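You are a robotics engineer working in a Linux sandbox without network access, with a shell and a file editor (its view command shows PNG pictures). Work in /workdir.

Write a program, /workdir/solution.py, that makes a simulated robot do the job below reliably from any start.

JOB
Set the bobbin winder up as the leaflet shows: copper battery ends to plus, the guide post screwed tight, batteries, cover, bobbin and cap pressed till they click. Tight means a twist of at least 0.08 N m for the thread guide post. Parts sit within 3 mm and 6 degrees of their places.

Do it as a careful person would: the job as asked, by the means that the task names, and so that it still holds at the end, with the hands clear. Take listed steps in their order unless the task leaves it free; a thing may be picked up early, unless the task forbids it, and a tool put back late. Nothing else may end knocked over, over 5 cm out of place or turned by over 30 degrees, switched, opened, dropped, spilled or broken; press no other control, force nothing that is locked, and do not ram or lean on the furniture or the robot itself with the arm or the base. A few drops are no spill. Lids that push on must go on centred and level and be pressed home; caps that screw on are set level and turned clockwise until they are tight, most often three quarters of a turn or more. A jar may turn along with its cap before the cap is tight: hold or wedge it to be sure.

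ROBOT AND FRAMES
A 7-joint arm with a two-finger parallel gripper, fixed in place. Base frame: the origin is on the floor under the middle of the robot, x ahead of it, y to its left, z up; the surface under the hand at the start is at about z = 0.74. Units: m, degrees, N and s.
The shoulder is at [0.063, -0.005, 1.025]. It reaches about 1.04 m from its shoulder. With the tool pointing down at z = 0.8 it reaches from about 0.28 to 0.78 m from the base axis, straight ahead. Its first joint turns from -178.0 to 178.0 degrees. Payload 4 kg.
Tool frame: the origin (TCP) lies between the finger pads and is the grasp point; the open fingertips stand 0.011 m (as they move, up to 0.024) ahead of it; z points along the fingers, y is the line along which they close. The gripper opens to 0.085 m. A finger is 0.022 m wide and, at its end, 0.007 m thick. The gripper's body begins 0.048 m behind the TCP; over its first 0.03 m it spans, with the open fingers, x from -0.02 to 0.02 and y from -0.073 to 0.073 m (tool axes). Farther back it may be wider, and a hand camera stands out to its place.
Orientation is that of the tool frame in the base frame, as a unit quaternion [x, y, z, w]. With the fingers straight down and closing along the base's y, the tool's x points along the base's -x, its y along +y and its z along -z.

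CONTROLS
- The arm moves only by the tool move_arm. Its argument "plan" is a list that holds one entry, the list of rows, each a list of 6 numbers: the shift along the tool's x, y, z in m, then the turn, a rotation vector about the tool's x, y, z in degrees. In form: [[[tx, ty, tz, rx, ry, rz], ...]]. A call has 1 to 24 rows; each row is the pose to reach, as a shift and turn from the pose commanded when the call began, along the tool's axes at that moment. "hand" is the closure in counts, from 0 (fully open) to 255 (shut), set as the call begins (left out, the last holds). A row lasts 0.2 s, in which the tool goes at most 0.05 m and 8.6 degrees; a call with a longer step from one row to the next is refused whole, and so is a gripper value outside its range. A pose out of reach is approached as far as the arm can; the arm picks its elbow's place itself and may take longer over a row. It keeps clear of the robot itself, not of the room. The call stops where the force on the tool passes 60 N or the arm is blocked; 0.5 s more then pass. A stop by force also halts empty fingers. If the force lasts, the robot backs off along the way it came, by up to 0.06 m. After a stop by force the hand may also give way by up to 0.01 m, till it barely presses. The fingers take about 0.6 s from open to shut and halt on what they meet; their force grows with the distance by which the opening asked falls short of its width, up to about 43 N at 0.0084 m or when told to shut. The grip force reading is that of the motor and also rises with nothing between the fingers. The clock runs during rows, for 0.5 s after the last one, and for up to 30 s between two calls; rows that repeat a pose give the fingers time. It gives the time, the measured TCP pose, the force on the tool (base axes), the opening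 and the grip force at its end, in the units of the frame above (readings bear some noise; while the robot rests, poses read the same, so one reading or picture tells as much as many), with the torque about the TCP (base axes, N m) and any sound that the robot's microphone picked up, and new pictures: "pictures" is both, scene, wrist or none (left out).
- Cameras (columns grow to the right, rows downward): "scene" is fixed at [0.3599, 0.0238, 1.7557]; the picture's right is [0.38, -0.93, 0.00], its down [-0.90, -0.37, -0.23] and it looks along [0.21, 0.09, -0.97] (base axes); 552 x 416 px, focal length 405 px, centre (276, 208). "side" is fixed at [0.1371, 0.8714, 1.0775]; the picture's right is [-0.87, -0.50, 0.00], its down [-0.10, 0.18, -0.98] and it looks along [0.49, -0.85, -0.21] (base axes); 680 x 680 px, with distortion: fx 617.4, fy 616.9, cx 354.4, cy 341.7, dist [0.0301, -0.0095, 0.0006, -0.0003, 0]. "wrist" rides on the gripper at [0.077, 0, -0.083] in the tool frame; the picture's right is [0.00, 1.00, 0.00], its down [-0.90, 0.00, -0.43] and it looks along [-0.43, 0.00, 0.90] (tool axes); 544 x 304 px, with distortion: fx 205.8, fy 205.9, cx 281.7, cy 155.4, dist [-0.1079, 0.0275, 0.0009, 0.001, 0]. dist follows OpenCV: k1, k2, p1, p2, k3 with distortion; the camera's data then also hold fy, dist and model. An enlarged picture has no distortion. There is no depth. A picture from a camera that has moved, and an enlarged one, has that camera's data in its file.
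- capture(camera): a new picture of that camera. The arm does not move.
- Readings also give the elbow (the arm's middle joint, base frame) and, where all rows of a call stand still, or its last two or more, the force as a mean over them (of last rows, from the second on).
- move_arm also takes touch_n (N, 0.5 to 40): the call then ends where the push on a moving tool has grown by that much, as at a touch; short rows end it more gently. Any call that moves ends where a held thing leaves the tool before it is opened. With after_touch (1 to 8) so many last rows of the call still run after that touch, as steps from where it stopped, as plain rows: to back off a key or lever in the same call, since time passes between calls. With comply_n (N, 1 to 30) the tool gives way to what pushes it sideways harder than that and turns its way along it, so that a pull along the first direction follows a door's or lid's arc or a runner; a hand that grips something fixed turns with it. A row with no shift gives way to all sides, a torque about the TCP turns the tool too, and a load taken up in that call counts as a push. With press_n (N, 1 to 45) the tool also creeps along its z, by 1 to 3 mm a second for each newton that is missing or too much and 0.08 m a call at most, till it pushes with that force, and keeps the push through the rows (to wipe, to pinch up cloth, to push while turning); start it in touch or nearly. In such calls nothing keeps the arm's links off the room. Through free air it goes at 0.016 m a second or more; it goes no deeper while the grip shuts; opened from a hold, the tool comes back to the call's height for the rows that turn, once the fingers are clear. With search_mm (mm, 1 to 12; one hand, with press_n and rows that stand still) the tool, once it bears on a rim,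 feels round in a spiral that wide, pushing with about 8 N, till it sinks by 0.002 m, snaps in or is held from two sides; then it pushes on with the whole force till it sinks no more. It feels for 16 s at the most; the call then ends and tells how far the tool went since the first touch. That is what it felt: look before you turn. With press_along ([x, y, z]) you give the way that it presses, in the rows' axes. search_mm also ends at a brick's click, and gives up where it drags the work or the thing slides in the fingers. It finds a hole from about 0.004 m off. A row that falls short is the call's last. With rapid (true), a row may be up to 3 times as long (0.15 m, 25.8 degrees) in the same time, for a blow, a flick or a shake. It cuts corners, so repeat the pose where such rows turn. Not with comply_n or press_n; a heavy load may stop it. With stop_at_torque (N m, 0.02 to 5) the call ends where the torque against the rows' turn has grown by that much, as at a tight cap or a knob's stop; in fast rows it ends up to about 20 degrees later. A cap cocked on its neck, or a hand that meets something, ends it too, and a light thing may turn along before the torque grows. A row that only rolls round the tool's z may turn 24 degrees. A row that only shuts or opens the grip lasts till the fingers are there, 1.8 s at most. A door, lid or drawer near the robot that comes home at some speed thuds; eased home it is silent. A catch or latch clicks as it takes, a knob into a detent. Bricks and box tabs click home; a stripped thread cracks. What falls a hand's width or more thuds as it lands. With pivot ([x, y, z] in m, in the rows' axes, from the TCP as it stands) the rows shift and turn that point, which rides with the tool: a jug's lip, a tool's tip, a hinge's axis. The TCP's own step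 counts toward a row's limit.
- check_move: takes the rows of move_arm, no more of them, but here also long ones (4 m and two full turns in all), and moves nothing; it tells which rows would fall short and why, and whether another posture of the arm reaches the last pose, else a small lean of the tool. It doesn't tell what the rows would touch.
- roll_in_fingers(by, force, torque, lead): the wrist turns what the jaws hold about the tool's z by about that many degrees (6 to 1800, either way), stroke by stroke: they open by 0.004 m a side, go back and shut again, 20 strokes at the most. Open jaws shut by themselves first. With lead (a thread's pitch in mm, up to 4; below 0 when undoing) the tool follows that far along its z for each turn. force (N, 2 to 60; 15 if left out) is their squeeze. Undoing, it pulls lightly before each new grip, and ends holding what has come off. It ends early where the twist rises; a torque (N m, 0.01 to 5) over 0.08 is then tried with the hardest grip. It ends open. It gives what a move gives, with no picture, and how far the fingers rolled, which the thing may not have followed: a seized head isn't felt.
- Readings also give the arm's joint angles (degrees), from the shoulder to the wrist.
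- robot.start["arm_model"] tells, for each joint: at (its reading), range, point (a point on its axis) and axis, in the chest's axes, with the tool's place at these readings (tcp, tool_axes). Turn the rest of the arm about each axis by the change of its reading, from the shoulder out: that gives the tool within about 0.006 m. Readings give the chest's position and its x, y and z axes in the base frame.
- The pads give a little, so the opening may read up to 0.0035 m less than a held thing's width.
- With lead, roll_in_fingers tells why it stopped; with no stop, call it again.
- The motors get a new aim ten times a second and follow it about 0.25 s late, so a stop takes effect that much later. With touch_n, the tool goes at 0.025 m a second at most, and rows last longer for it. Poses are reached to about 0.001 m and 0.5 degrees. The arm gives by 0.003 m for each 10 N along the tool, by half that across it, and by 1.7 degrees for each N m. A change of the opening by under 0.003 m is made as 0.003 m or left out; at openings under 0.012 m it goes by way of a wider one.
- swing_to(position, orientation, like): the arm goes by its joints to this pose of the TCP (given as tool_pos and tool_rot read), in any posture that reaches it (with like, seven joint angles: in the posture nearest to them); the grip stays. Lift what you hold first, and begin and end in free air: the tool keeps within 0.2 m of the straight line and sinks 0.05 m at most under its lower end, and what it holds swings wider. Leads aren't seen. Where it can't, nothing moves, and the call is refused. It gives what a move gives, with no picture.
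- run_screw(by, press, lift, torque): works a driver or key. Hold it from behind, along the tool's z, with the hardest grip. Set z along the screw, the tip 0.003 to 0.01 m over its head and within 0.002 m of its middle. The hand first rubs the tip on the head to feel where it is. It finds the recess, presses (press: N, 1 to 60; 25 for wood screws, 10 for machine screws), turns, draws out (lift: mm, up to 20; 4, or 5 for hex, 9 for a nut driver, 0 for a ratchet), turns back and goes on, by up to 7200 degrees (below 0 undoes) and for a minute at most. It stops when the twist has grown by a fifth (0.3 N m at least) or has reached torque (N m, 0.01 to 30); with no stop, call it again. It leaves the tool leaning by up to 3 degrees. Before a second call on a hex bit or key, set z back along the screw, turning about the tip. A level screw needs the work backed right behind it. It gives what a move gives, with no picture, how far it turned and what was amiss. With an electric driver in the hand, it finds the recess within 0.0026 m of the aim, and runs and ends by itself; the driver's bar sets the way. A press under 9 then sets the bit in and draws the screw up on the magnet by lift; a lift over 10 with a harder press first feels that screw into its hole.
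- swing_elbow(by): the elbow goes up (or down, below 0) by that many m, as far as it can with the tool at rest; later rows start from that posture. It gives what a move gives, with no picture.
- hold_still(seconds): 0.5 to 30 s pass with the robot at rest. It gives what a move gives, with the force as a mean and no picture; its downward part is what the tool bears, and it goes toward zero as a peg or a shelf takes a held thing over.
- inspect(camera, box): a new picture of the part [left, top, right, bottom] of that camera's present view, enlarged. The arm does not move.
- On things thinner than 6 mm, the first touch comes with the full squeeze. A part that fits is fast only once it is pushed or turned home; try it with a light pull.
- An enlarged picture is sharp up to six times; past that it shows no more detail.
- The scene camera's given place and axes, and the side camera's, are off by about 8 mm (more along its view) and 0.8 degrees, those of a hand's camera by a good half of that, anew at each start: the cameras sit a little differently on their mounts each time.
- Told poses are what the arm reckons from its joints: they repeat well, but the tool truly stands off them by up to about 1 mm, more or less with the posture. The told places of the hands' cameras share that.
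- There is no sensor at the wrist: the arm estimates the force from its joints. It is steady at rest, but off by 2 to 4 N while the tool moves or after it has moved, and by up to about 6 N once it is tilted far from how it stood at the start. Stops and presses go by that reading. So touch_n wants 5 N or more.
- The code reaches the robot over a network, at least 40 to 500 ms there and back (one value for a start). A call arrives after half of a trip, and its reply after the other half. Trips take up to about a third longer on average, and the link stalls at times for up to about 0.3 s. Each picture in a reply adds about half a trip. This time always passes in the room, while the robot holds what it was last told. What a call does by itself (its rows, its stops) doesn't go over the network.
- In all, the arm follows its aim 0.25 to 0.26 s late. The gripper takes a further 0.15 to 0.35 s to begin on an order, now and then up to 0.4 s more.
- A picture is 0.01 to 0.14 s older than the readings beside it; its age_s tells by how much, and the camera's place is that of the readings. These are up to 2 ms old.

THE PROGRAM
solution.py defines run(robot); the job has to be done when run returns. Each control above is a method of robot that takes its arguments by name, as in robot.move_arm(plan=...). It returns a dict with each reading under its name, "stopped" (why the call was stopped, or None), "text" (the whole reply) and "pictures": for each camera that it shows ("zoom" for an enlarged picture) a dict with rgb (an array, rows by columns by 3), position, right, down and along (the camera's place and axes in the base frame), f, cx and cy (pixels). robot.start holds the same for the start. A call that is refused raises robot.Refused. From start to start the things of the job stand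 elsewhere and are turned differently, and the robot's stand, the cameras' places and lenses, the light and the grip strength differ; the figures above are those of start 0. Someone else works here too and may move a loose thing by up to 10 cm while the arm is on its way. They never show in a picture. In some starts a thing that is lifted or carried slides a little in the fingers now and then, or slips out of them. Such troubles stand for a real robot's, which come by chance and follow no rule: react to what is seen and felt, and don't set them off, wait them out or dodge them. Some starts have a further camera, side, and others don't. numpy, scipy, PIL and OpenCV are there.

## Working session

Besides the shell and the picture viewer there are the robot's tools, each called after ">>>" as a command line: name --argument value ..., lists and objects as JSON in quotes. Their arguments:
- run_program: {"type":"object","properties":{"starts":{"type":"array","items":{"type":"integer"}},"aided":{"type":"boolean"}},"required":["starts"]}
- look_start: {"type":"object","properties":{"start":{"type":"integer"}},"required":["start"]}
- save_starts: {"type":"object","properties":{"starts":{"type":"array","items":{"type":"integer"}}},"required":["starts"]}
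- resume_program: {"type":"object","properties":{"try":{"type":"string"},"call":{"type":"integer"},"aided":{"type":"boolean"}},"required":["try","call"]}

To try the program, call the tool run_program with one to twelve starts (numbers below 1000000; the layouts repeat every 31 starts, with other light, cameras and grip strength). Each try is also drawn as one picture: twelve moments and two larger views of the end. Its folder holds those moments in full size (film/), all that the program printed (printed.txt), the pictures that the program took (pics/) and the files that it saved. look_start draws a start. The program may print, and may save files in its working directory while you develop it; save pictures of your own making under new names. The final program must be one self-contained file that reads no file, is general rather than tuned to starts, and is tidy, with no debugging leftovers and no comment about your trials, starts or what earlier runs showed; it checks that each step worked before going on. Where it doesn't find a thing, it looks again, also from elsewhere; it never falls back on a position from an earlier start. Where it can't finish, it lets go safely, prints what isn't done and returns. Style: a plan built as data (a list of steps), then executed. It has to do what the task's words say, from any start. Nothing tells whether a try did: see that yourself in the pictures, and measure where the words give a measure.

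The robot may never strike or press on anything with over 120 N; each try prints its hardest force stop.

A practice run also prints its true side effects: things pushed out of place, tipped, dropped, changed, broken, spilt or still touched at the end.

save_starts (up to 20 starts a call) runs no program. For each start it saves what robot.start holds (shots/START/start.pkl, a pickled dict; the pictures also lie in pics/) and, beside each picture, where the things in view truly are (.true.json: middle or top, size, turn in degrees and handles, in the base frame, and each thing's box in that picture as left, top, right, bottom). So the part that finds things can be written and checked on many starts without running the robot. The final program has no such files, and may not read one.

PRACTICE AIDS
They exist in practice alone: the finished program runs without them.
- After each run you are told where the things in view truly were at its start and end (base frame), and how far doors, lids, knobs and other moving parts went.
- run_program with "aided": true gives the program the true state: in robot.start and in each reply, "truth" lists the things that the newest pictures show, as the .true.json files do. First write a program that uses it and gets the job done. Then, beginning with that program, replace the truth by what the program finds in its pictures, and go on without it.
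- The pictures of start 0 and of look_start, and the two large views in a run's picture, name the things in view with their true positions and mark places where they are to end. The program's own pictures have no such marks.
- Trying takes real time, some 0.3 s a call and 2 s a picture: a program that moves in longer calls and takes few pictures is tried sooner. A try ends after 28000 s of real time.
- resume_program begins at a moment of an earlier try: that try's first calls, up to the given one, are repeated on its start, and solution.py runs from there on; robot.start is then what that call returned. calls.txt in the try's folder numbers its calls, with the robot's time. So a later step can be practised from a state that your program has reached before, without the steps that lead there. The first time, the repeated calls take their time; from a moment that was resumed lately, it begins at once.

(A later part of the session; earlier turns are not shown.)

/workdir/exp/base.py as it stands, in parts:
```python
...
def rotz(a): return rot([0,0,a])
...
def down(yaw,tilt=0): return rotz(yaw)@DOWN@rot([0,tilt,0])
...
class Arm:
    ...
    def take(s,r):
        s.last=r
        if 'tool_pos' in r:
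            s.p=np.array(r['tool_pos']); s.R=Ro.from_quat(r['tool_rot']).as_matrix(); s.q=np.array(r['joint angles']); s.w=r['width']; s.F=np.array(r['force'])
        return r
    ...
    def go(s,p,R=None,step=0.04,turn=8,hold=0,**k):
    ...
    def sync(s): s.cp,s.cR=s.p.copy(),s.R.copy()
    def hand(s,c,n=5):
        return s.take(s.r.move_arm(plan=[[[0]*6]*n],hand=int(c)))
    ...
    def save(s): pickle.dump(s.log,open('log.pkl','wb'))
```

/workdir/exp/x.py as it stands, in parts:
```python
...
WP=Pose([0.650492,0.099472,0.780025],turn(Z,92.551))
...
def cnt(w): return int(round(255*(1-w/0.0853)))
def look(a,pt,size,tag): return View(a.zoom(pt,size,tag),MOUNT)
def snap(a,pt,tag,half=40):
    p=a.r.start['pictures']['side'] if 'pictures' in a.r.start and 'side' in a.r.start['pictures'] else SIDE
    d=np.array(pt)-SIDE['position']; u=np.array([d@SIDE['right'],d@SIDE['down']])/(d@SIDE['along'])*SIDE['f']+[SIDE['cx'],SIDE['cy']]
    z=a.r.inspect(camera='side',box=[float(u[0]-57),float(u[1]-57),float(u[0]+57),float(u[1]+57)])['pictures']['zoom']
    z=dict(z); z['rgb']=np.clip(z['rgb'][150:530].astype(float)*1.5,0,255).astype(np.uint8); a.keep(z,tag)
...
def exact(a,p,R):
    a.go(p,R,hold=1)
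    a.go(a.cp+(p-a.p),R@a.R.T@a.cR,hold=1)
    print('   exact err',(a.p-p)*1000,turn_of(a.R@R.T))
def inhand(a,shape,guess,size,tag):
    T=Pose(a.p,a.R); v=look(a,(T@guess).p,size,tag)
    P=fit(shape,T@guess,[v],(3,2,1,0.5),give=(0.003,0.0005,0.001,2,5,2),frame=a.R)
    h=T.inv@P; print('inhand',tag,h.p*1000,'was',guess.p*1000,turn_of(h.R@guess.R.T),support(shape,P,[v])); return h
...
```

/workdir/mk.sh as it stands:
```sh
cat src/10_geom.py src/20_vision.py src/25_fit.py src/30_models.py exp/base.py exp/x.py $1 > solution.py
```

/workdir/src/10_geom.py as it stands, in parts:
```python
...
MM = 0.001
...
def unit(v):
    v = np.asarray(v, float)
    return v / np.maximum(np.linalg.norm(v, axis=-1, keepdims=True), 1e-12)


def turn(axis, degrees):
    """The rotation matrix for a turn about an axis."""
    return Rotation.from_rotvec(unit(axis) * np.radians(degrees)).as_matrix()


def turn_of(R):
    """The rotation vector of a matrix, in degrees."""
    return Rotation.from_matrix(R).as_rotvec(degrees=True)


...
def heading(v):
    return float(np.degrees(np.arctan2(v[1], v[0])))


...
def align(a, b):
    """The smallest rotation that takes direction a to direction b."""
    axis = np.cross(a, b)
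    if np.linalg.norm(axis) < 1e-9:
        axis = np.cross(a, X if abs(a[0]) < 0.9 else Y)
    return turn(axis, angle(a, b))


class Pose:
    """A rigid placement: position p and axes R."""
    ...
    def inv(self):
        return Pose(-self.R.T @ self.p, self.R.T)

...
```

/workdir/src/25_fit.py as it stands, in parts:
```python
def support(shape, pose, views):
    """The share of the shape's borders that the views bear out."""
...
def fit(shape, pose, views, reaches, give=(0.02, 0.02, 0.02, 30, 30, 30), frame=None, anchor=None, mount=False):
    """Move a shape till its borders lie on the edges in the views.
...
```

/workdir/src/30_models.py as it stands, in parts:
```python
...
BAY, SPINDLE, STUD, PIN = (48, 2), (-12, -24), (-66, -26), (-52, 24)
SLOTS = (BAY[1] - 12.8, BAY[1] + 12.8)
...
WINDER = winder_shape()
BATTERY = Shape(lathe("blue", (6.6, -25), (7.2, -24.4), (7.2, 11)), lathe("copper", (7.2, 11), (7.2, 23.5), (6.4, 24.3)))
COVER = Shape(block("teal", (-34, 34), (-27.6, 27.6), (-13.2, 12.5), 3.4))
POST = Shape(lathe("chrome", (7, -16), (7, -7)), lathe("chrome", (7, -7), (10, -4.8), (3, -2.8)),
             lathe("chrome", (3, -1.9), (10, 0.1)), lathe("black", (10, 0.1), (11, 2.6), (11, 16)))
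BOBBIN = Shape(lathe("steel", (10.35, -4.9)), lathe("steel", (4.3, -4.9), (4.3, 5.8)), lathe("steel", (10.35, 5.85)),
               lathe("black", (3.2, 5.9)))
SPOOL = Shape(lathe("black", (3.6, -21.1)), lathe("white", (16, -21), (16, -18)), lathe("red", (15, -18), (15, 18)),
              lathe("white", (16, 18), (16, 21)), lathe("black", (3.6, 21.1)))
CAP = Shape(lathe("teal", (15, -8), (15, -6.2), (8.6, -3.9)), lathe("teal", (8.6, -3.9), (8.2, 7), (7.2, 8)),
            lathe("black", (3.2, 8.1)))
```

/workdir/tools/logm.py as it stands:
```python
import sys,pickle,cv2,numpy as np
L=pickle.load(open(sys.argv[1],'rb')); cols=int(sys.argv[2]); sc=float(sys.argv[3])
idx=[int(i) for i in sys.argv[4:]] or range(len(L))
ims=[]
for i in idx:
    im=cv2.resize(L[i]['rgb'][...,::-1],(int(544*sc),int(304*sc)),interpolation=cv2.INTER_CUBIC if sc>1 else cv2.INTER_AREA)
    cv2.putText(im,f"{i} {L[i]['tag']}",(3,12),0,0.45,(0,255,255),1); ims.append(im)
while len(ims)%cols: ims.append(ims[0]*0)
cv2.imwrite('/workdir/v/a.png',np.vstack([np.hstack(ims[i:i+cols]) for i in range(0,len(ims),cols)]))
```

View /workdir/v/a.png

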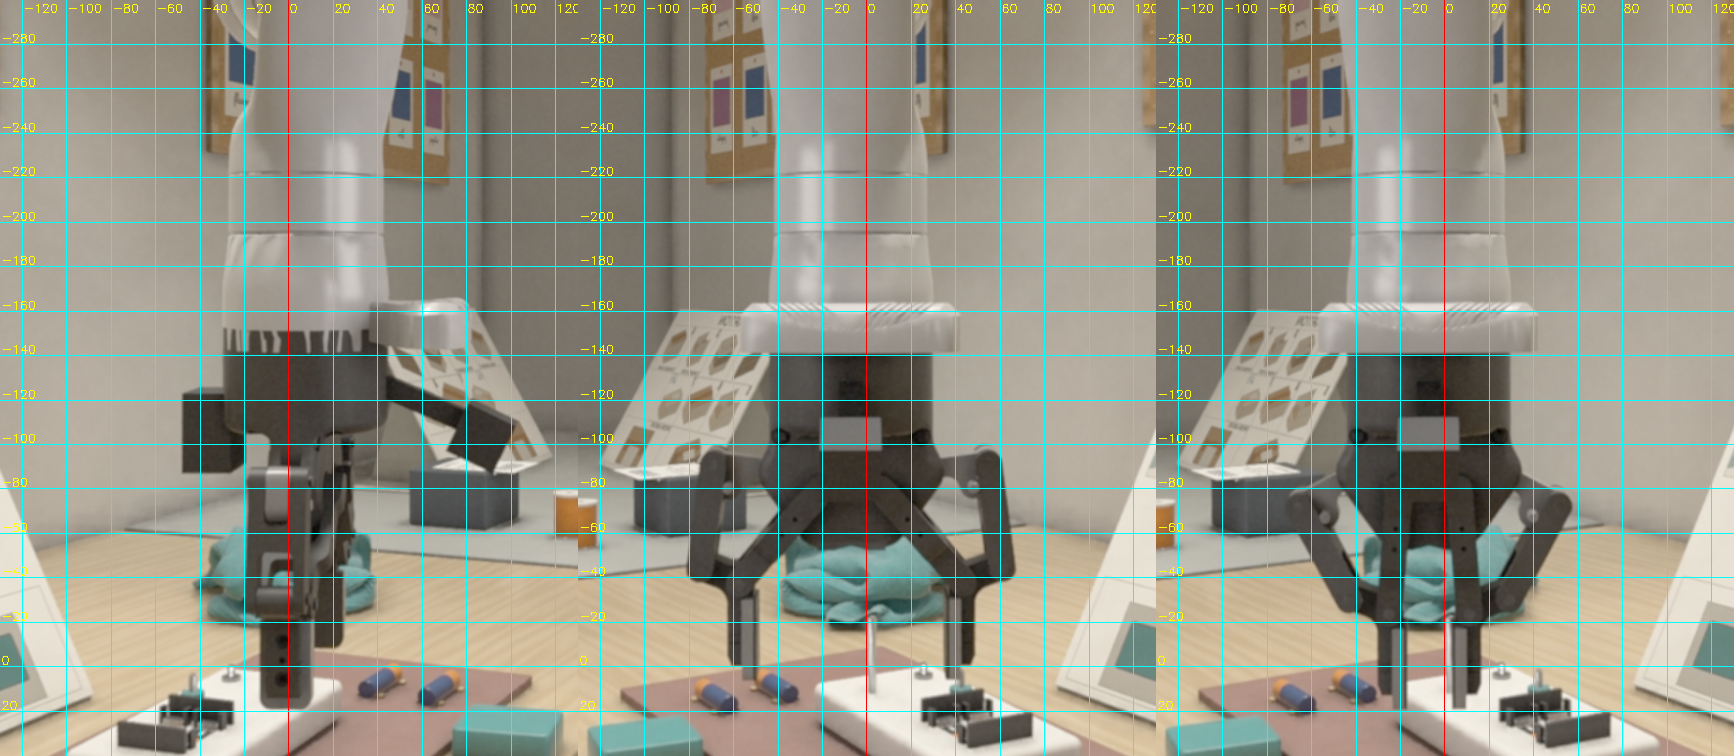

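```bash
cd /workdir
cat >> exp/x.py <<'E'
def tip(w):
    s=0.0371-(0.085-w)/2; return 0.0107+0.95*(np.sqrt(0.0568**2-s*s)-0.043)
def show(s,tag=''):
    r=s.last
    ex=[l[:90] for l in r['text'].split('\n') if l.split(':')[0] not in ('clock','tool_pos','tool_rot','force','wrist_torque','width','grasp_force','joint angles','elbow','chest position','chest axes','mean force') and not l.startswith('joints allow')]
    print(tag,'t',r['clock'],'p',(s.p*1000).round(1),'F',r['force'],'T',r['wrist_torque'],'w',r['width'],'g',r['grasp_force'],ex)
Arm.show=show
def push(a,d,n,step=0.001,tag=''):
    r=a.go(a.cp-Z*d,step=step*1.001,touch_n=n); a.show(f'push {n} {tag}'); return r
def grab(a,shape,P,size,R,off,w,tag,close=255,give=(.01,.01,.0002,.1,.1,10)):
    a.go([a.cp[0],a.cp[1],0.9]); a.hand(cnt(w)); a.go([*(P.p+off)[:2],0.9],R); a.go(P.p+off-R[:,2]*0.06,hold=1)
    v=look(a,P.p,size,tag); P=fit(shape,P,[v],(3,2,1,.5),give=give); print(tag,P.p*1000,P.axis,support(shape,P,[v]))
    exact(a,P.p+off,R); a.hand(close); a.show('grip'); h=Pose(a.p,a.R).inv@P
    a.go([a.cp[0],a.cp[1],0.9],hold=1); return inhand(a,shape,h,size,'held')
def over(a,h,local,R,tag,gap):
    global WP
    a.go([*(WP(local)-R@h.p)[:2],0.9],R); a.go(WP(local)-R@h.p+Z*(gap+0.02),R,hold=1); a.show(f'over {a.q}')
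    v=look(a,WP(local),0.12,'over'); W=fit(WINDER,WP,[v],(3,2,1,.5),give=(.01,.01,.0005,.05,.05,10)); print('W',(W.p-WP.p)*1000,turn_of(W.R@WP.R.T),support(WINDER,W,[v])); WP=W
    goal=W(local)-R@h.p
    exact(a,goal+Z*gap,R); snap(a,W(local),'before'); print('goal',goal*1000); return goal
def free(a,w,pt,tag):
    a.hand(cnt(w)); a.show('open'); a.go(a.cp+Z*0.05,step=0.01,hold=1); a.show('up'); a.sync(); snap(a,pt,tag)
E
cat > exp/e5.py <<'E'
def run(robot):
    a=Arm(robot)
    a.go([0.55,0.1,0.95],down(-90))
    for i,(bx,slot) in enumerate([(0.5625,SLOTS[1]),(0.6125,SLOTS[0])]):
        h=grab(a,BATTERY,Pose([bx,-0.07,0.757],align(Z,-Y)),0.07,down(-90),Z*(0.0235-0.004),0.03,'bat')
        a.go([0.6,0.05,0.9],down(-180))
        g=over(a,h,np.array([BAY[0],slot,10.9])*MM,down(heading(WP.R[:,0])),'bat',0.012)
        push(a,0.018,6); push(a,0.023,20); push(a,0.023,20)
        a.go(a.cp+Z*0.002,step=0.0005,hold=2); a.show('pull')
        free(a,0.019,WP.p,'bat')
        a.go(a.cp+Z*0.05); a.go([0.6,0.05,0.9],down(-180)); a.go([0.6,0.05,0.9],down(-90))
    a.go([0.5,0.0,0.9],down(-172))
    h=grab(a,COVER,Pose([0.4785,-0.0006,0.7526],turn(Z,8.18)),0.12,down(-171.8),Z*(tip(0.055)-0.004),0.08,'cover')
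    g=over(a,h,np.array([*BAY,12])*MM,down(heading(WP.R[:,0])),'cover',0.022)
    push(a,0.028,6,0.002); push(a,0.023,15); push(a,0.023,25)
    a.go(a.cp+Z*0.002,step=0.0005,hold=2); a.show('pull')
    free(a,0.07,WP.p,'cover')
    a.go([0.55,0.15,0.92],down(-150))
    P=Pose([0.523,0.2099,0.761],align(Z,unit([-0.712,-0.702,0])))
    R=down(heading(P.axis),55)
    off=P.axis*0.009+Z*0.002-R[:,2]*0.016
    h=grab(a,POST,P,0.06,R,off,0.04,'post')
    R=down(-60,-35); S=Pose([0.56,0.30,0.750+0.016])
    R=align(R@h.axis,Z)@R
    a.go([0.55,0.28,0.9],down(-100)); a.go(S.p-R@h.p+Z*0.1,R); a.go(S.p-R@h.p+Z*0.01,R,hold=1); snap(a,S.p,'stand')
    push(a,0.015,5,0.001); a.hand(cnt(0.035)); a.show('open'); a.go(a.cp-R[:,2]*0.05,step=0.01,hold=1); a.sync(); snap(a,S.p,'stood')
    h=grab(a,POST,S,0.06,down(-150),Z*(0.003+0.0235),0.04,'post2',give=(.01,.01,.0002,.1,.1,.1))
    g=over(a,h,np.array([*STUD,19])*MM,down(-180),'post',0.012)
    push(a,0.018,6); snap(a,WP([-0.066,-0.026,0.02]),'on stud')
    for i in range(2):
        r=a.take(robot.roll_in_fingers(by=720,lead=1.0,torque=0.12,force=25)); a.show('roll'); print(r['text'][:600]); snap(a,WP([-0.066,-0.026,0.02]),'rolled')
    a.sync(); free(a,0.035,WP([-0.066,-0.026,0.02]),'post')
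    a.save()
E
sh mk.sh exp/e5.py
```

```text
(no output)
```

>>> run_program --starts '[0]' --aided true

```text
start 0: the program ran to its end; ended at 281 s after 123 calls; force stops 0; side effects: none; picture: runs/008_start0/film.png
truly, at the start (base frame, m): bobbin winder middle [0.651, 0.1, 0.791], turned 92.0 degrees; winding spool middle [0.483, 0.329, 0.761], turned -88.0 degrees; battery middle [0.563, -0.07, 0.756], turned -90.0 degrees; battery middle [0.613, -0.07, 0.756], turned -90.0 degrees; battery cover middle [0.479, 0.0, 0.752], turned 8.0 degrees; thread guide post middle [0.523, 0.21, 0.76], turned 43.0 degrees; empty bobbin middle [0.792, 0.28, 0.746], turned -134.0 degrees; spool cap middle [0.489, 0.146, 0.748], turned -125.0 degrees; bobbin winder board middle [0.637, 0.12, 0.746], turned -90.0 degrees
truly, at the end (base frame, m): bobbin winder middle [0.65, 0.098, 0.791], turned 93.0 degrees; winding spool middle [0.483, 0.329, 0.761], turned -88.0 degrees; battery middle [0.632, 0.146, 0.79], turned 93.0 degrees; battery middle [0.658, 0.147, 0.79], turned 92.0 degrees; battery cover middle [0.645, 0.146, 0.791], turned -87.0 degrees; thread guide post middle [0.68, 0.034, 0.798], turned 81.0 degrees; empty bobbin middle [0.792, 0.28, 0.746], turned -134.0 degrees; spool cap middle [0.489, 0.146, 0.748], turned -125.0 degrees; bobbin winder board middle [0.637, 0.12, 0.746], turned -90.0 degrees; bobbin winder leaflet middle [0.929, 0.212, 0.873], turned -93.0 degrees; teal t-shirt middle [0.847, -0.321, 0.768], its own corners (two of the hem, then the upper outer ends) [[0.784, -0.303, 0.742], [0.813, -0.39, 0.742], [0.843, -0.417, 0.741], [0.803, -0.239, 0.741]], the middle of its top edge [0.947, -0.342, 0.742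], 20% lying open
stopped in row 13: the force on the tool changed by as much as was asked; the commanded po']
open t 161.7 p [554.9 311.5 788.7] F [-0.2, 0.0, 0.1] T [0.06, -0.17, 0.05] w 0.0351 g 0.0 []
post2 [561.8772 299.9619 765.9438] [0.     0.0001 1.    ] 0.7738607246084744
   exact err [ 0.1228 -0.0619 -0.1438] [ 0.0297 -0.1107 -0.2036]
grip t 175.6 p [562.  299.8 792.2] F [0.4, 0.5, -1.4] T [-0.12, 0.27, -0.06] w 0.0211 g 42.1 []
inhand held [-0.712  -0.1326 27.3193] was [-0.0751 -0.2154 26.256 ] [ 0.8384 -0.0041 -0.1298] 0.5505328383126781
over [ 17.6  54.3  34.1  61.1 -28.4  72.4  13.2] t 182.1 p [679.6  33.2 858.6] F [-0.5, -0.8, -0.2] T [-0.23, 0.03, -0.03] w 0.0211 g 42.6 []
W [-0.87   -0.1713 -0.4918] [-0.0061  0.0023 -0.0249] 0.35429041876617945
   exact err [0.0689 0.2127 0.2693] [ 0.1146 -0.2292  0.4584]
goal [679.0311  33.9873 825.9307]
push 6  t 187.7 p [679.2  34.  830. ] F [0.3, -0.5, -0.1] T [-0.1, 0.18, -0.05] w 0.0211 g 42.6 ['stopped in row 13: the force on the tool changed by as much as was asked; the commanded po']
roll t 236.9 p [679.9  33.8 828.4] F [0.7, -1.5, -0.4] T [0.04, 0.31, -0.05] w 0.0321 g 0.2 ['fingers rolled: 720.0', 'strokes: 5']
clock: 236.9
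tool_pos: [0.6799, 0.0338, 0.8284]
tool_rot: [-0.003, 1.0, 0.003, -0.004]
force: [0.7, -1.5, -0.4]
mean force: [0.51, -1.33, -0.39]
wrist_torque: [0.04, 0.31, -0.05]
width: 0.0321
grasp_force: 0.2
joint angles: [20.9, 58.5, 42.8, 62.8, -37.7, 72.1, -161.0]
elbow: [0.4, 0.122, 1.241]
chest position: [0.0002, 0.0001, 1.025]
chest axes: [[1.0, 0.0, 0.0], [0.0, 1.0, 0.0], [0.0, 0.0, 1.0]]
fingers rolled: 720.0
strokes: 5
roll t 277.1 p [679.9  34.6 828.5] F [-0.4, -1.0, -1.2] T [-0.03, 0.03, -0.11] w 0.0321 g 0.0 ['fingers rolled: 322.0', 'strokes: 4', 'stopped: the twist at the wrist rose to the torque asked for']
clock: 277.1
tool_pos: [0.6799, 0.0346, 0.8285]
tool_rot: [-0.541, 0.841, 0.005, -0.001]
force: [-0.4, -1.0, -1.2]
mean force: [-0.35, -0.92, -1.22]
wrist_torque: [-0.03, 0.03, -0.11]
width: 0.0321
grasp_force: 0.0
joint angles: [14.6, 55.2, 26.6, 62.6, -23.9, 67.5, -103.3]
elbow: [0.3971, 0.0809, 1.263]
chest position: [0.0002, 0.0001, 1.025]
chest axes: [[1.0, 0.0, 0.0], [0.0, 1.0, 0.0], [0.0, 0.0, 1.0]]
fingers rolled: 322.0
strokes: 4
stopped: the twist at the wrist rose to the torque asked for
open t 278.9 p [679.9  34.6 828.5] F [-0.2, -1.0, -1.2] T [-0.03, 0.06, -0.12] w 0.0351 g 0.1 []
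up t 280.9 p [679.7  34.2 878.4] F [-0.5, 0.1, -1.1] T [-0.24, 0.01, -0.24] w 0.0349 g 0.1 []
```

```bash
cd /workdir; R=$(ls -d runs/*|tail -1); echo $R; sed -e 's/stopped in row \([0-9]*\): the force[^]]*as was asked[^"]*/STOP\1/' $R/printed.txt | cut -c1-200 | head -82; python3 tools/logm.py $R/log.pkl 5 0.68
```

```text
runs/008_start0
bat [562.4889 -70.1078 757.0312] [ 0.0035 -1.      0.0002] 0.9090621144422649
   exact err [ 0.1111 -0.4922  0.6688] [0.3242 0.1621 0.1621]
grip t 13.5 p [562.6 -70.6 777.2] F [0.9, 0.3, -0.5] T [-0.26, 0.34, -0.09] w 0.0144 g 43.1 []
inhand held [-0.037  -0.6251 20.6504] was [ 0.3783 -0.0528 20.1715] [ 0.4622 -1.3736  0.2664] 0.7797527579342218
over [ 37.2  55.5  49.7  71.5 -41.8  71.1 -74.7] t 22.3 p [632.4 146.4 842.8] F [0.1, 0.0, -0.7] T [-0.08, 0.09, 0.03] w 0.0144 g 43.4 []
W [ 0.2452 -0.0366  0.3456] [-0.0098  0.0043 -0.0357] 0.6618394762395912
   exact err [-0.6228  0.0233  0.7858] [-0.2412 -0.0864  0.0419]
goal [633.2228 146.6767 811.9142]
push 6  t 27.6 p [633.7 147.4 817.7] F [1.4, 1.1, 0.3] T [-0.15, 0.24, -0.18] w 0.0144 g 42.4 ['STOP11
push 20  t 32.1 p [633.7 147.4 813.4] F [0.7, -0.2, -0.5] T [0.15, 0.04, -0.25] w 0.0144 g 42.4 ['heard: snap', 'STOP19
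push 20  t 35.5 p [633.6 147.3 813.4] F [-0.4, 0.3, 0.2] T [-0.11, -0.06, -0.12] w 0.0144 g 42.9 ['STOP14
pull t 37.5 p [632.8 147.  813.5] F [1.3, -0.2, -4.6] T [0.04, -0.08, -0.03] w 0.0144 g 42.8 []
open t 40.0 p [632.7 146.9 813.5] F [0.2, -0.7, -0.2] T [-0.11, -0.11, -0.11] w 0.0192 g 0.0 []
up t 42.0 p [632.9 145.9 865.5] F [-0.3, -0.1, -0.4] T [-0.11, 0.06, -0.1] w 0.0192 g 0.1 []
bat [612.2551 -70.1213 757.0207] [ 0.0039 -1.      0.0002] 0.8808275366976067
   exact err [-0.0551 -0.0787 -0.1207] [ 0.081   0.081  -0.1621]
grip t 59.1 p [613.1 -70.2 776.4] F [1.2, 0.3, 0.0] T [-0.1, 0.08, -0.11] w 0.0144 g 42.4 []
inhand held [-0.4317 -0.5956 19.6847] was [ 0.1871 -0.8451 19.3786] [ 0.3439 -1.1238  0.1772] 0.7420745147848998
over [ 33.7  58.2  47.7  63.4 -40.7  74.3 -77.8] t 68.1 p [659.  147.9 842. ] F [-0.4, 0.7, -0.6] T [-0.17, 0.09, -0.03] w 0.0144 g 43.0 []
W [-1.0262 -0.3674 -0.3559] [-0.0116  0.0116  0.6706] 0.5586874288774356
   exact err [ 0.1465 -0.2407  0.3211] [ 0.0828 -0.0792 -0.0845]
goal [657.2535 147.1407 810.5789]
push 6  t 73.5 p [658.3 147.6 815.6] F [1.5, 1.3, -0.3] T [-0.05, 0.14, -0.18] w 0.0144 g 42.9 ['STOP12
push 20  t 78.2 p [658.2 147.4 810.4] F [0.2, 0.8, -0.8] T [-0.23, 0.07, -0.03] w 0.0144 g 43.2 ['heard: snap', 'STOP21
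push 20  t 81.7 p [657.8 147.5 810.4] F [0.9, 2.1, 0.8] T [-0.29, -0.14, -0.12] w 0.0144 g 42.4 ['STOP14
pull t 83.7 p [657.7 147.5 810.4] F [2.1, 3.2, -1.5] T [-0.26, -0.14, -0.12] w 0.0144 g 43.0 []
open t 85.7 p [657.1 145.8 812.6] F [2.9, -0.2, 1.5] T [-0.31, 0.02, -0.2] w 0.0188 g 0.0 []
up t 87.8 p [657.5 146.4 861.8] F [0.4, 0.9, -0.5] T [-0.29, 0.07, -0.18] w 0.0192 g 0.1 []
cover [478.002   -0.5099 752.7495] [-0.     -0.0002  1.    ] 0.7098553458024058
   exact err [-0.102  -0.0901  0.2924] [ 0.0082 -0.1144 -0.0533]
grip t 107.3 p [477.9  -0.6 768.7] F [-0.6, 0.3, -0.1] T [-0.12, -0.04, -0.05] w 0.0552 g 42.6 []
inhand held [ 0.2715  0.0969 15.3795] was [ 0.0819 -0.077  15.9507] [0.3414 0.0527 0.3258] 0.8410728727650435
over [ 35.1  55.4  46.7  67.9 -39.   71.8 -76.5] t 113.3 p [644.2 147.4 849.3] F [0.2, 0.1, -0.1] T [-0.08, 0.17, -0.06] w 0.0552 g 42.5 []
W [-0.5088 -0.4968  0.0659] [-0.0011  0.0005  0.339 ] 0.30688462429315844
   exact err [ 0.3601 -0.3387 -0.4425] [-0.0787 -0.0832 -0.2691]
goal [644.3399 146.6387 807.4425]
push 6  t 118.6 p [644.9 147.3 812.6] F [-1.2, 1.3, 0.0] T [-0.17, -0.02, -0.03] w 0.0552 g 42.7 ['STOP12
push 15  t 121.4 p [645.  147.3 812.6] F [-1.1, 0.6, 0.6] T [-0.15, 0.26, -0.2] w 0.0552 g 43.4 ['STOP11
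push 25  t 125.5 p [644.8 147.7 811.4] F [-1.5, 1.6, 1.3] T [0.03, 0.19, -0.11] w 0.0552 g 42.6 ['heard: snap', 'STOP17
pull t 127.5 p [644.8 147.6 811.4] F [-0.8, 1.9, -0.1] T [-0.03, 0.18, -0.09] w 0.0552 g 42.9 []
open t 129.5 p [644.5 146.2 813. ] F [0.0, -0.8, -0.1] T [0.06, -0.09, -0.1] w 0.07 g 0.0 []
up t 131.6 p [644.8 146.  863.5] F [-0.8, -0.5, -0.7] T [-0.06, -0.05, -0.25] w 0.07 g 0.1 []
post [524.2108 207.8068 760.958 ] [-0.7128 -0.7014 -0.0005] 0.7983759669653344
   exact err [-0.9691 -0.5861  0.5648] [-0.0619 -0.0929 -0.1373]
grip t 147.6 p [507.8 191.5 772.8] F [-0.1, 2.3, 0.0] T [-0.36, 0.15, -0.14] w 0.0211 g 42.8 []
inhand held [ 3.3313 -0.0655 25.9597] was [ 3.523  -0.1846 25.7491] [ 0.3451  1.6756 -0.3605] 0.8074144865490666
push 5  t 159.5 p [554.9 311.5 788.7] F [-0.1, -0.1, 0.3] T [0.06, -0.21, 0.07] w 0.0211 g 42.6 ['STOP13
open t 161.7 p [554.9 311.5 788.7] F [-0.2, 0.0, 0.1] T [0.06, -0.17, 0.05] w 0.0351 g 0.0 []
post2 [561.8772 299.9619 765.9438] [0.     0.0001 1.    ] 0.7738607246084744
   exact err [ 0.1228 -0.0619 -0.1438] [ 0.0297 -0.1107 -0.2036]
grip t 175.6 p [562.  299.8 792.2] F [0.4, 0.5, -1.4] T [-0.12, 0.27, -0.06] w 0.0211 g 42.1 []
inhand held [-0.712  -0.1326 27.3193] was [-0.0751 -0.2154 26.256 ] [ 0.8384 -0.0041 -0.1298] 0.5505328383126781
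over [ 17.6  54.3  34.1  61.1 -28.4  72.4  13.2] t 182.1 p [679.6  33.2 858.6] F [-0.5, -0.8, -0.2] T [-0.23, 0.03, -0.03] w 0.0211 g 42.6 []
W [-0.87   -0.1713 -0.4918] [-0.0061  0.0023 -0.0249] 0.35429041876617945
   exact err [0.0689 0.2127 0.2693] [ 0.1146 -0.2292  0.4584]
goal [679.0311  33.9873 825.9307]
push 6  t 187.7 p [679.2  34.  830. ] F [0.3, -0.5, -0.1] T [-0.1, 0.18, -0.05] w 0.0211 g 42.6 ['STOP13
roll t 236.9 p [679.9  33.8 828.4] F [0.7, -1.5, -0.4] T [0.04, 0.31, -0.05] w 0.0321 g 0.2 ['fingers rolled: 720.0', 'strokes: 5']
clock: 236.9
tool_pos: [0.6799, 0.0338, 0.8284]
tool_rot: [-0.003, 1.0, 0.003, -0.004]
force: [0.7, -1.5, -0.4]
mean force: [0.51, -1.33, -0.39]
wrist_torque: [0.04, 0.31, -0.05]
width: 0.0321
grasp_force: 0.2
joint angles: [20.9, 58.5, 42.8, 62.8, -37.7, 72.1, -161.0]
elbow: [0.4, 0.122, 1.241]
chest position: [0.0002, 0.0001, 1.025]
chest axes: [[1.0, 0.0, 0.0], [0.0, 1.0, 0.0], [0.0, 0.0, 1.0]]
fingers rolled: 720.0
strokes: 5
roll t 277.1 p [679.9  34.6 828.5] F [-0.4, -1.0, -1.2] T [-0.03, 0.03, -0.11] w 0.0321 g 0.0 ['fingers rolled: 322.0', 'strokes: 4', 'stopped: the twist at the wrist rose to the torque asked for']
clock: 277.1
tool_pos: [0.6799, 0.0346, 0.8285]
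tool_rot: [-0.541, 0.841, 0.005, -0.001]
force: [-0.4, -1.0, -1.2]
mean force: [-0.35, -0.92, -1.22]
wrist_torque: [-0.03, 0.03, -0.11]
width: 0.0321
grasp_force: 0.0
joint angles: [14.6, 55.2, 26.6, 62.6, -23.9, 67.5, -103.3]
```

View /workdir/v/a.png

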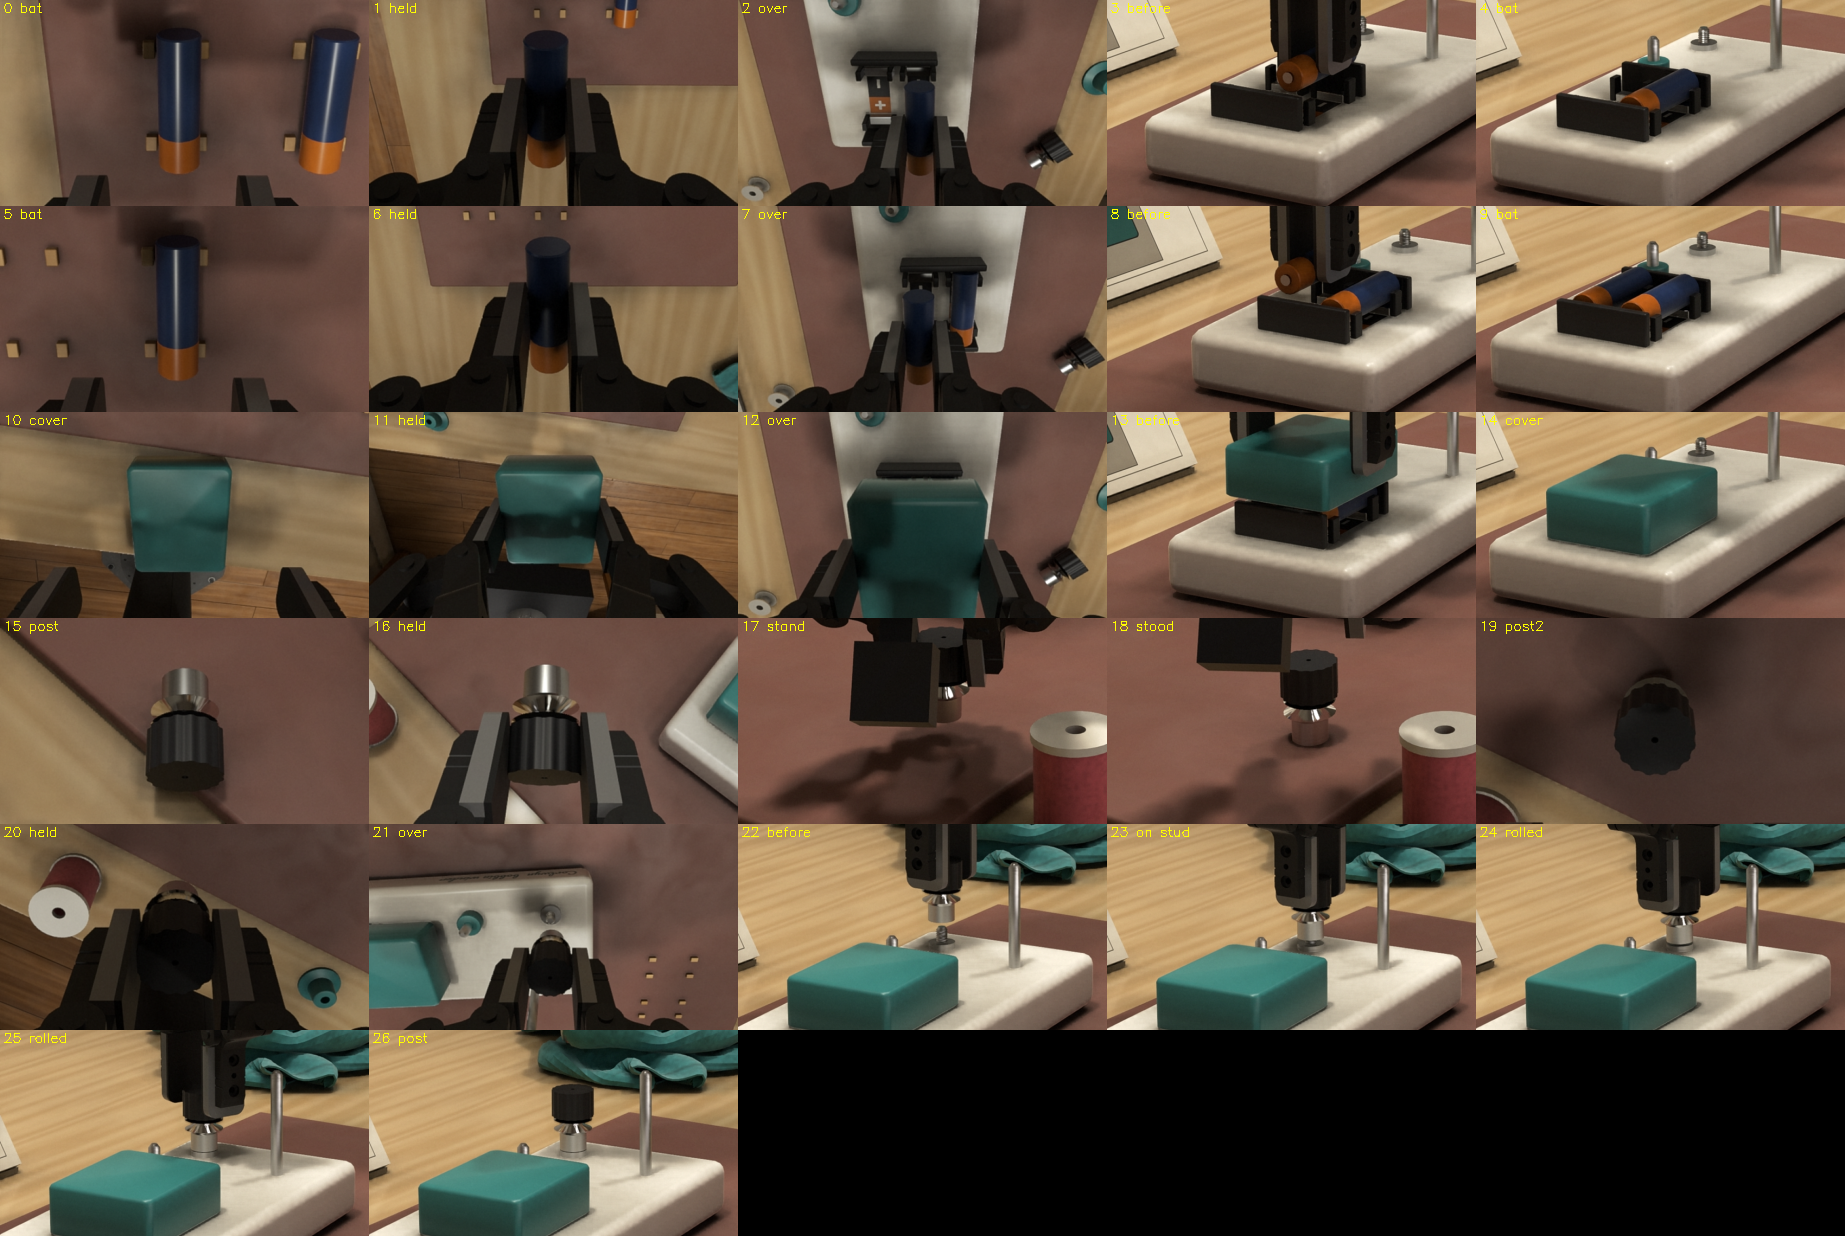

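```bash
cd /workdir
tail -4 runs/008_start0/calls.txt; cat > exp/e6.py <<'E'
def wfit(a,tag):
    global WP
    v=look(a,WP([-0.03,0,0]),0.14,tag); W=fit(WINDER,WP,[v],(5,3,2,1,.5),give=(.01,.01,.0005,.05,.05,10)); print('W',(W.p-WP.p)*1000,turn_of(W.R@WP.R.T),support(WINDER,W,[v])); WP=W
def run(robot):
    global WP
    a=Arm(robot); WP=Pose([0.649,0.098,0.780],turn(Z,93.2))
    S=WP(np.array([*STUD,19])*MM)
    a.go(S+Z*0.07,down(-170),hold=1); wfit(a,'w')
    S=WP(np.array([*STUD,19])*MM)
    exact(a,S+Z*0.0255,down(-170)); a.hand(255); a.show('grip')
    for i in range(12):
        a.go(a.cp,rotz(-1.0)@a.cR,turn=0.25,hold=2); a.show(f'turn {i} {heading(a.R[:,1]):.2f}')
        if i%3==2: wfit(a,'w')
    a.hand(cnt(0.035)); a.go(a.cp+Z*0.05,hold=1); a.sync(); wfit(a,'w')
    a.go([0.6,0.2,0.92],down(-80))
    B=Pose([0.7912,0.2792,0.7468]); R=down(-60); R=turn([0.33,-0.94,0],22)@R
    R=down(10,-20)
    a.go([0.65,0.2,0.92],down(0,-20))
    h=grab(a,BOBBIN,B,0.05,R,-R[:,2]*0.016+Z*0.005,0.04,'bob',give=(.01,.01,.0002,.1,.1,.1))
    g=over(a,h,np.array([*SPINDLE,7.4+5.85])*MM,down(-20,-20),'bob',0.016)
    push(a,0.024,6); push(a,0.023,15); push(a,0.023,25)
    free(a,0.035,WP([-0.012,-0.024,0.02]),'bob')
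    a.go([0.55,0.2,0.92],down(-100))
    h=grab(a,SPOOL,Pose([0.482,0.329,0.762]),0.07,down(-150),Z*(0.0225+0.002),0.05,'spool',give=(.01,.01,.0002,.1,.1,.1))
    a.go([0.55,0.2,0.93],down(-130))
    g=WP(np.array([*PIN,21])*MM)
    go=a.go
    a.go=lambda p,*x,**k: go([p[0],p[1],0.93 if p[2]==0.9 else p[2]],*x,**k)
    g=over(a,h,np.array([*PIN,21])*MM,down(-130),'spool',0.058)
    push(a,0.064,6,0.002); push(a,0.023,10)
    free(a,0.045,WP([-0.052,0.024,0.03]),'spool')
    h=grab(a,CAP,Pose([0.4884,0.1455,0.749]),0.05,down(-150),Z*(0.0235-0.002),0.035,'cap',give=(.01,.01,.0002,.1,.1,.1))
    g=over(a,h,np.array([*PIN,50])*MM,down(-130),'cap',0.016)
    push(a,0.024,6); push(a,0.023,15); push(a,0.023,25)
    free(a,0.035,WP([-0.052,0.024,0.04]),'cap')
    a.save()
E
sh mk.sh exp/e6.py
```

```text
120 277.2 s inspect
121 278.9 s move_arm
122 280.9 s move_arm
123 281.0 s inspect
```

>>> resume_program --try "runs/008_start0" --call 122 --aided true

```text
start 0: the program ran to its end; ended at 427 s after 94 calls; force stops 0; side effects: none; picture: runs/009_start0/film.png
truly, at the start (base frame, m): bobbin winder middle [0.651, 0.1, 0.791], turned 92.0 degrees; winding spool middle [0.483, 0.329, 0.761], turned -88.0 degrees; battery middle [0.563, -0.07, 0.756], turned -90.0 degrees; battery middle [0.613, -0.07, 0.756], turned -90.0 degrees; battery cover middle [0.479, 0.0, 0.752], turned 8.0 degrees; thread guide post middle [0.523, 0.21, 0.76], turned 43.0 degrees; empty bobbin middle [0.792, 0.28, 0.746], turned -134.0 degrees; spool cap middle [0.489, 0.146, 0.748], turned -125.0 degrees; bobbin winder board middle [0.637, 0.12, 0.746], turned -90.0 degrees
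truly, at the end (base frame, m): bobbin winder middle [0.65, 0.099, 0.791], turned 94.0 degrees; winding spool middle [0.629, 0.045, 0.8], turned -64.0 degrees; battery middle [0.632, 0.146, 0.79], turned 93.0 degrees; battery middle [0.658, 0.148, 0.79], turned 93.0 degrees; battery cover middle [0.645, 0.147, 0.791], turned -87.0 degrees; thread guide post middle [0.68, 0.035, 0.798], turned 76.0 degrees; empty bobbin middle [0.674, 0.089, 0.793], turned -164.0 degrees; spool cap middle [0.629, 0.046, 0.83], turned -105.0 degrees; bobbin winder board middle [0.637, 0.12, 0.746], turned -90.0 degrees; bobbin winder leaflet middle [0.929, 0.212, 0.873], turned -93.0 degrees; teal t-shirt middle [0.847, -0.321, 0.768], its own corners (two of the hem, then the upper outer ends) [[0.784, -0.303, 0.742], [0.813, -0.39, 0.742], [0.843, -0.417, 0.741], [0.803, -0.239, 0.741]], the middle of its top edge [0.947, -0.342, 0.742], 20% lying open
70.7 p [482.6 328.7 786.7] F [0.3, -1.0, -1.5] T [0.09, 0.09, -0.19] w 0.0316 g 43.2 []
inhand held [ 0.0249 -0.0776 24.4274] was [-0.5154 -0.5648 24.6096] [-0.0663  0.0658  0.176 ] 0.626121074162186
over [-0.2 42.6 -8.9 70.9  6.8 67.2 40.9] t 376.6 p [628.3  44.5 903.6] F [-0.5, -1.1, -2.2] T [-0.08, 0.17, -0.11] w 0.0312 g 42.7 []
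W [ 0.7116  0.7038 -0.1458] [ 0.0007 -0.0016 -0.1774] 0.6982063993638549
   exact err [ 0.0042 -0.8002 -0.5667] [-0.2562  0.007   0.0546]
goal [628.6958  45.5002 825.5667]
push 6  t 386.7 p [628.8  45.2 825.9] F [-0.2, 0.0, -0.1] T [-0.07, 0.15, 0.01] w 0.0312 g 43.6 ['stopped in row 8: the force on the tool changed by as much as was asked; the commanded pos']
push 10  t 388.8 p [628.7  45.2 825.9] F [-0.8, -0.1, 0.2] T [-0.06, 0.12, -0.08] w 0.0312 g 42.2 ['stopped in row 7: the force on the tool changed by as much as was asked; the commanded pos']
open t 390.8 p [628.7  45.2 825.9] F [-0.6, -0.4, -0.4] T [-0.07, 0.12, -0.08] w 0.0448 g 0.0 []
up t 392.8 p [628.3  44.8 875.9] F [0.8, -0.5, -0.7] T [0.0, 0.34, -0.28] w 0.0448 g 0.1 []
cap [488.3928 145.5891 748.8797] [-0. -0.  1.] 0.9350704096024588
   exact err [-0.3928 -0.6891 -0.3797] [ 0.3914 -0.1324 -0.0929]
grip t 403.6 p [488.  145.3 770.1] F [0.3, -0.2, -0.4] T [-0.18, 0.29, -0.05] w 0.016 g 42.4 []
inhand held [ 0.2137 -0.1366 20.8031] was [ 0.3698  0.0464 21.2227] [ 0.4909 -0.9521  0.042 ] 0.6387110283260945
over [-0.6 43.8 -9.5 71.9  7.  65.1 40.5] t 408.6 p [629.   45.1 886.5] F [0.5, -0.8, -0.8] T [-0.15, 0.37, -0.01] w 0.016 g 42.3 []
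W [-0.2241  0.0099  0.0294] [ 0.0009  0.0019 -0.0339] 0.5956467704944738
   exact err [0.046  0.3871 0.2283] [ 0.3529 -0.2146  0.1584]
goal [628.354   45.3129 850.9717]
push 6  t 415.5 p [628.5  45.4 853.3] F [0.3, -0.6, 0.2] T [-0.27, 0.31, -0.09] w 0.016 g 42.9 ['stopped in row 19: the force on the tool changed by as much as was asked; the commanded po']
push 15  t 418.2 p [628.6  45.4 853.3] F [-0.4, -0.3, 2.1] T [-0.06, 0.22, -0.01] w 0.016 g 42.9 ['stopped in row 11: the force on the tool changed by as much as was asked; the commanded po']
push 25  t 422.3 p [628.2  45.1 852.1] F [-3.0, -2.1, -0.1] T [0.12, -0.03, -0.13] w 0.016 g 42.5 ['heard: snap', 'stopped in row 17: the force on the tool changed by as much as was asked; the commanded po']
open t 424.3 p [628.7  45.6 852. ] F [0.4, -1.0, 0.1] T [-0.14, 0.15, -0.23] w 0.0349 g 0.0 []
up t 426.4 p [628.5  46.  901.5] F [0.5, 0.1, -1.1] T [-0.06, 0.03, -0.04] w 0.0349 g 0.1 []
```

```bash
cd /workdir; R=$(ls -d runs/*|tail -1); echo $R; sed -e 's/stopped in row \([0-9]*\): the force[^]]*as was asked[^"]*/STOP\1/' $R/printed.txt | cut -c1-170 | head -42; python3 tools/logm.py $R/log.pkl 5 0.6
```

```text
runs/009_start0
W [-0.4182  0.1058 -0.3741] [ 0.0064 -0.0031  0.2919] 0.3758416227398978
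   exact err [-0.4524 -0.0098  0.3798] [-0.0842 -0.3525  0.2125]
grip t 289.3 p [678.3  33.7 824.8] F [0.5, -1.4, -0.4] T [0.17, 0.15, -0.09] w 0.0216 g 43.2 []
turn 0 -80.36 t 291.1 p [678.4  33.7 824.8] F [-0.2, -0.1, -1.2] T [-0.07, 0.0, -0.05] w 0.0216 g 42.9 []
turn 1 -81.40 t 293.2 p [678.4  33.7 824.8] F [-0.4, -1.4, -1.2] T [0.09, -0.01, 0.05] w 0.0216 g 42.4 []
turn 2 -82.55 t 295.2 p [678.4  33.7 824.7] F [0.7, -0.7, -1.3] T [-0.11, 0.02, -0.06] w 0.0216 g 42.7 []
W [-0.1853  0.2606 -0.1329] [ 0.0061 -0.0016 -0.0797] 0.3084171709921789
turn 3 -83.46 t 297.2 p [678.4  33.8 824.7] F [0.6, -1.1, -1.0] T [-0.02, 0.02, 0.0] w 0.0216 g 43.0 []
turn 4 -84.38 t 299.2 p [678.4  33.8 824.7] F [0.5, -0.6, -0.7] T [0.03, 0.14, 0.0] w 0.0216 g 43.2 []
turn 5 -85.53 t 301.0 p [678.4  33.8 824.7] F [0.2, -0.6, -0.5] T [0.03, 0.16, 0.12] w 0.0216 g 42.8 []
W [ 0.1583 -0.1863  0.3876] [ 0.0071 -0.001  -0.0003] 0.3017526610131144
turn 6 -86.56 t 303.3 p [678.4  33.8 824.7] F [-0.2, 0.0, -1.0] T [-0.11, -0.01, 0.01] w 0.0216 g 42.8 []
turn 7 -87.36 t 305.3 p [678.5  33.8 824.7] F [0.1, -0.1, -0.9] T [-0.11, 0.07, 0.12] w 0.0211 g 42.6 []
turn 8 -88.28 t 307.3 p [678.5  33.8 824.7] F [0.4, -0.5, -0.1] T [-0.27, 0.04, 0.25] w 0.0211 g 42.7 []
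W [-0.1389  0.0114 -0.0294] [ 0.0058  0.     -0.02  ] 0.3154556550043978
turn 9 -89.43 t 309.5 p [678.5  33.8 824.7] F [-0.1, -0.7, 0.4] T [-0.2, -0.16, 0.23] w 0.0211 g 42.8 []
turn 10 -90.34 t 311.5 p [678.6  33.8 824.7] F [0.3, -0.8, -0.1] T [-0.13, -0.04, 0.09] w 0.0211 g 42.0 []
turn 11 -91.15 t 313.5 p [678.6  33.8 824.7] F [0.3, -0.3, -0.1] T [-0.27, 0.13, 0.2] w 0.0211 g 43.2 []
W [ 0.0109 -0.0653 -0.0612] [ 0.0033  0.0003 -0.0367] 0.32518815257502104
W [ 0.0584  0.     -0.2234] [0.0011 0.0018 0.0078] 0.3715556224350202
bob [791.0911 279.0827 746.778 ] [-0.  0.  1.] 0.9959878909775474
   exact err [-0.5019  0.4676 -0.3131] [-0.3654  0.0787 -0.0409]
grip t 332.9 p [785.4 278.4 766.7] F [0.5, 1.0, 0.2] T [-0.32, 0.07, -0.17] w 0.0196 g 42.9 []
inhand held [ 0.6791 -0.1929 20.9233] was [ 1.3851 -0.1915 20.683 ] [-0.4861 -0.5953  0.16  ] 0.5143845013605468
over [ -0.7  44.7 -25.2  86.9  45.1  43.  113.1] t 339.3 p [667.   90.5 849. ] F [0.4, -0.1, -0.3] T [-0.19, -0.04, -0.18] w 0.0196 g 42.9 []
W [0.1356 0.1686 0.7749] [ 0.0212 -0.0176  0.4313] 0.3145814287858475
   exact err [0.2015 0.1921 0.0149] [-0.1131  0.0242  0.0986]
goal [667.2985  90.3079 813.4851]
push 6  t 345.7 p [668.2  90.  815. ] F [0.9, 0.2, 0.9] T [-0.26, 0.0, -0.22] w 0.0196 g 42.9 ['STOP17
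push 15  t 349.0 p [668.2  89.9 814. ] F [0.9, 1.1, 0.0] T [-0.43, -0.01, -0.2] w 0.0196 g 42.2 ['heard: snap', 'STOP13
push 25  t 353.0 p [668.1  89.9 813.8] F [2.6, -0.6, 1.7] T [-0.17, -0.21, -0.08] w 0.0196 g 42.8 ['STOP17
open t 354.8 p [666.5  85.7 813.4] F [0.6, -6.0, 1.9] T [0.05, 0.08, 0.01] w 0.0344 g 0.0 []
up t 356.8 p [667.2  90.5 863.2] F [0.5, -1.2, -1.0] T [-0.12, 0.03, -0.18] w 0.0349 g 0.1 []
spool [481.9804 328.9134 762.0873] [-0.0001  0.0005  1.    ] 0.8844849346477971
   exact err [ 0.6196 -0.1134  0.3127] [-0.0514 -0.251  -0.3438]
grip t 370.7 p [482.6 328.7 786.7] F [0.3, -1.0, -1.5] T [0.09, 0.09, -0.19] w 0.0316 g 43.2 []
inhand held [ 0.0249 -0.0776 24.4274] was [-0.5154 -0.5648 24.6096] [-0.0663  0.0658  0.176 ] 0.626121074162186
over [-0.2 42.6 -8.9 70.9  6.8 67.2 40.9] t 376.6 p [628.3  44.5 903.6] F [-0.5, -1.1, -2.2] T [-0.08, 0.17, -0.11] w 0.0312 g 42.7 []
W [ 0.7116  0.7038 -0.1458] [ 0.0007 -0.0016 -0.1774] 0.6982063993638549
   exact err [ 0.0042 -0.8002 -0.5667] [-0.2562  0.007   0.0546]
goal [628.6958  45.5002 825.5667]
push 6  t 386.7 p [628.8  45.2 825.9] F [-0.2, 0.0, -0.1] T [-0.07, 0.15, 0.01] w 0.0312 g 43.6 ['STOP8
```

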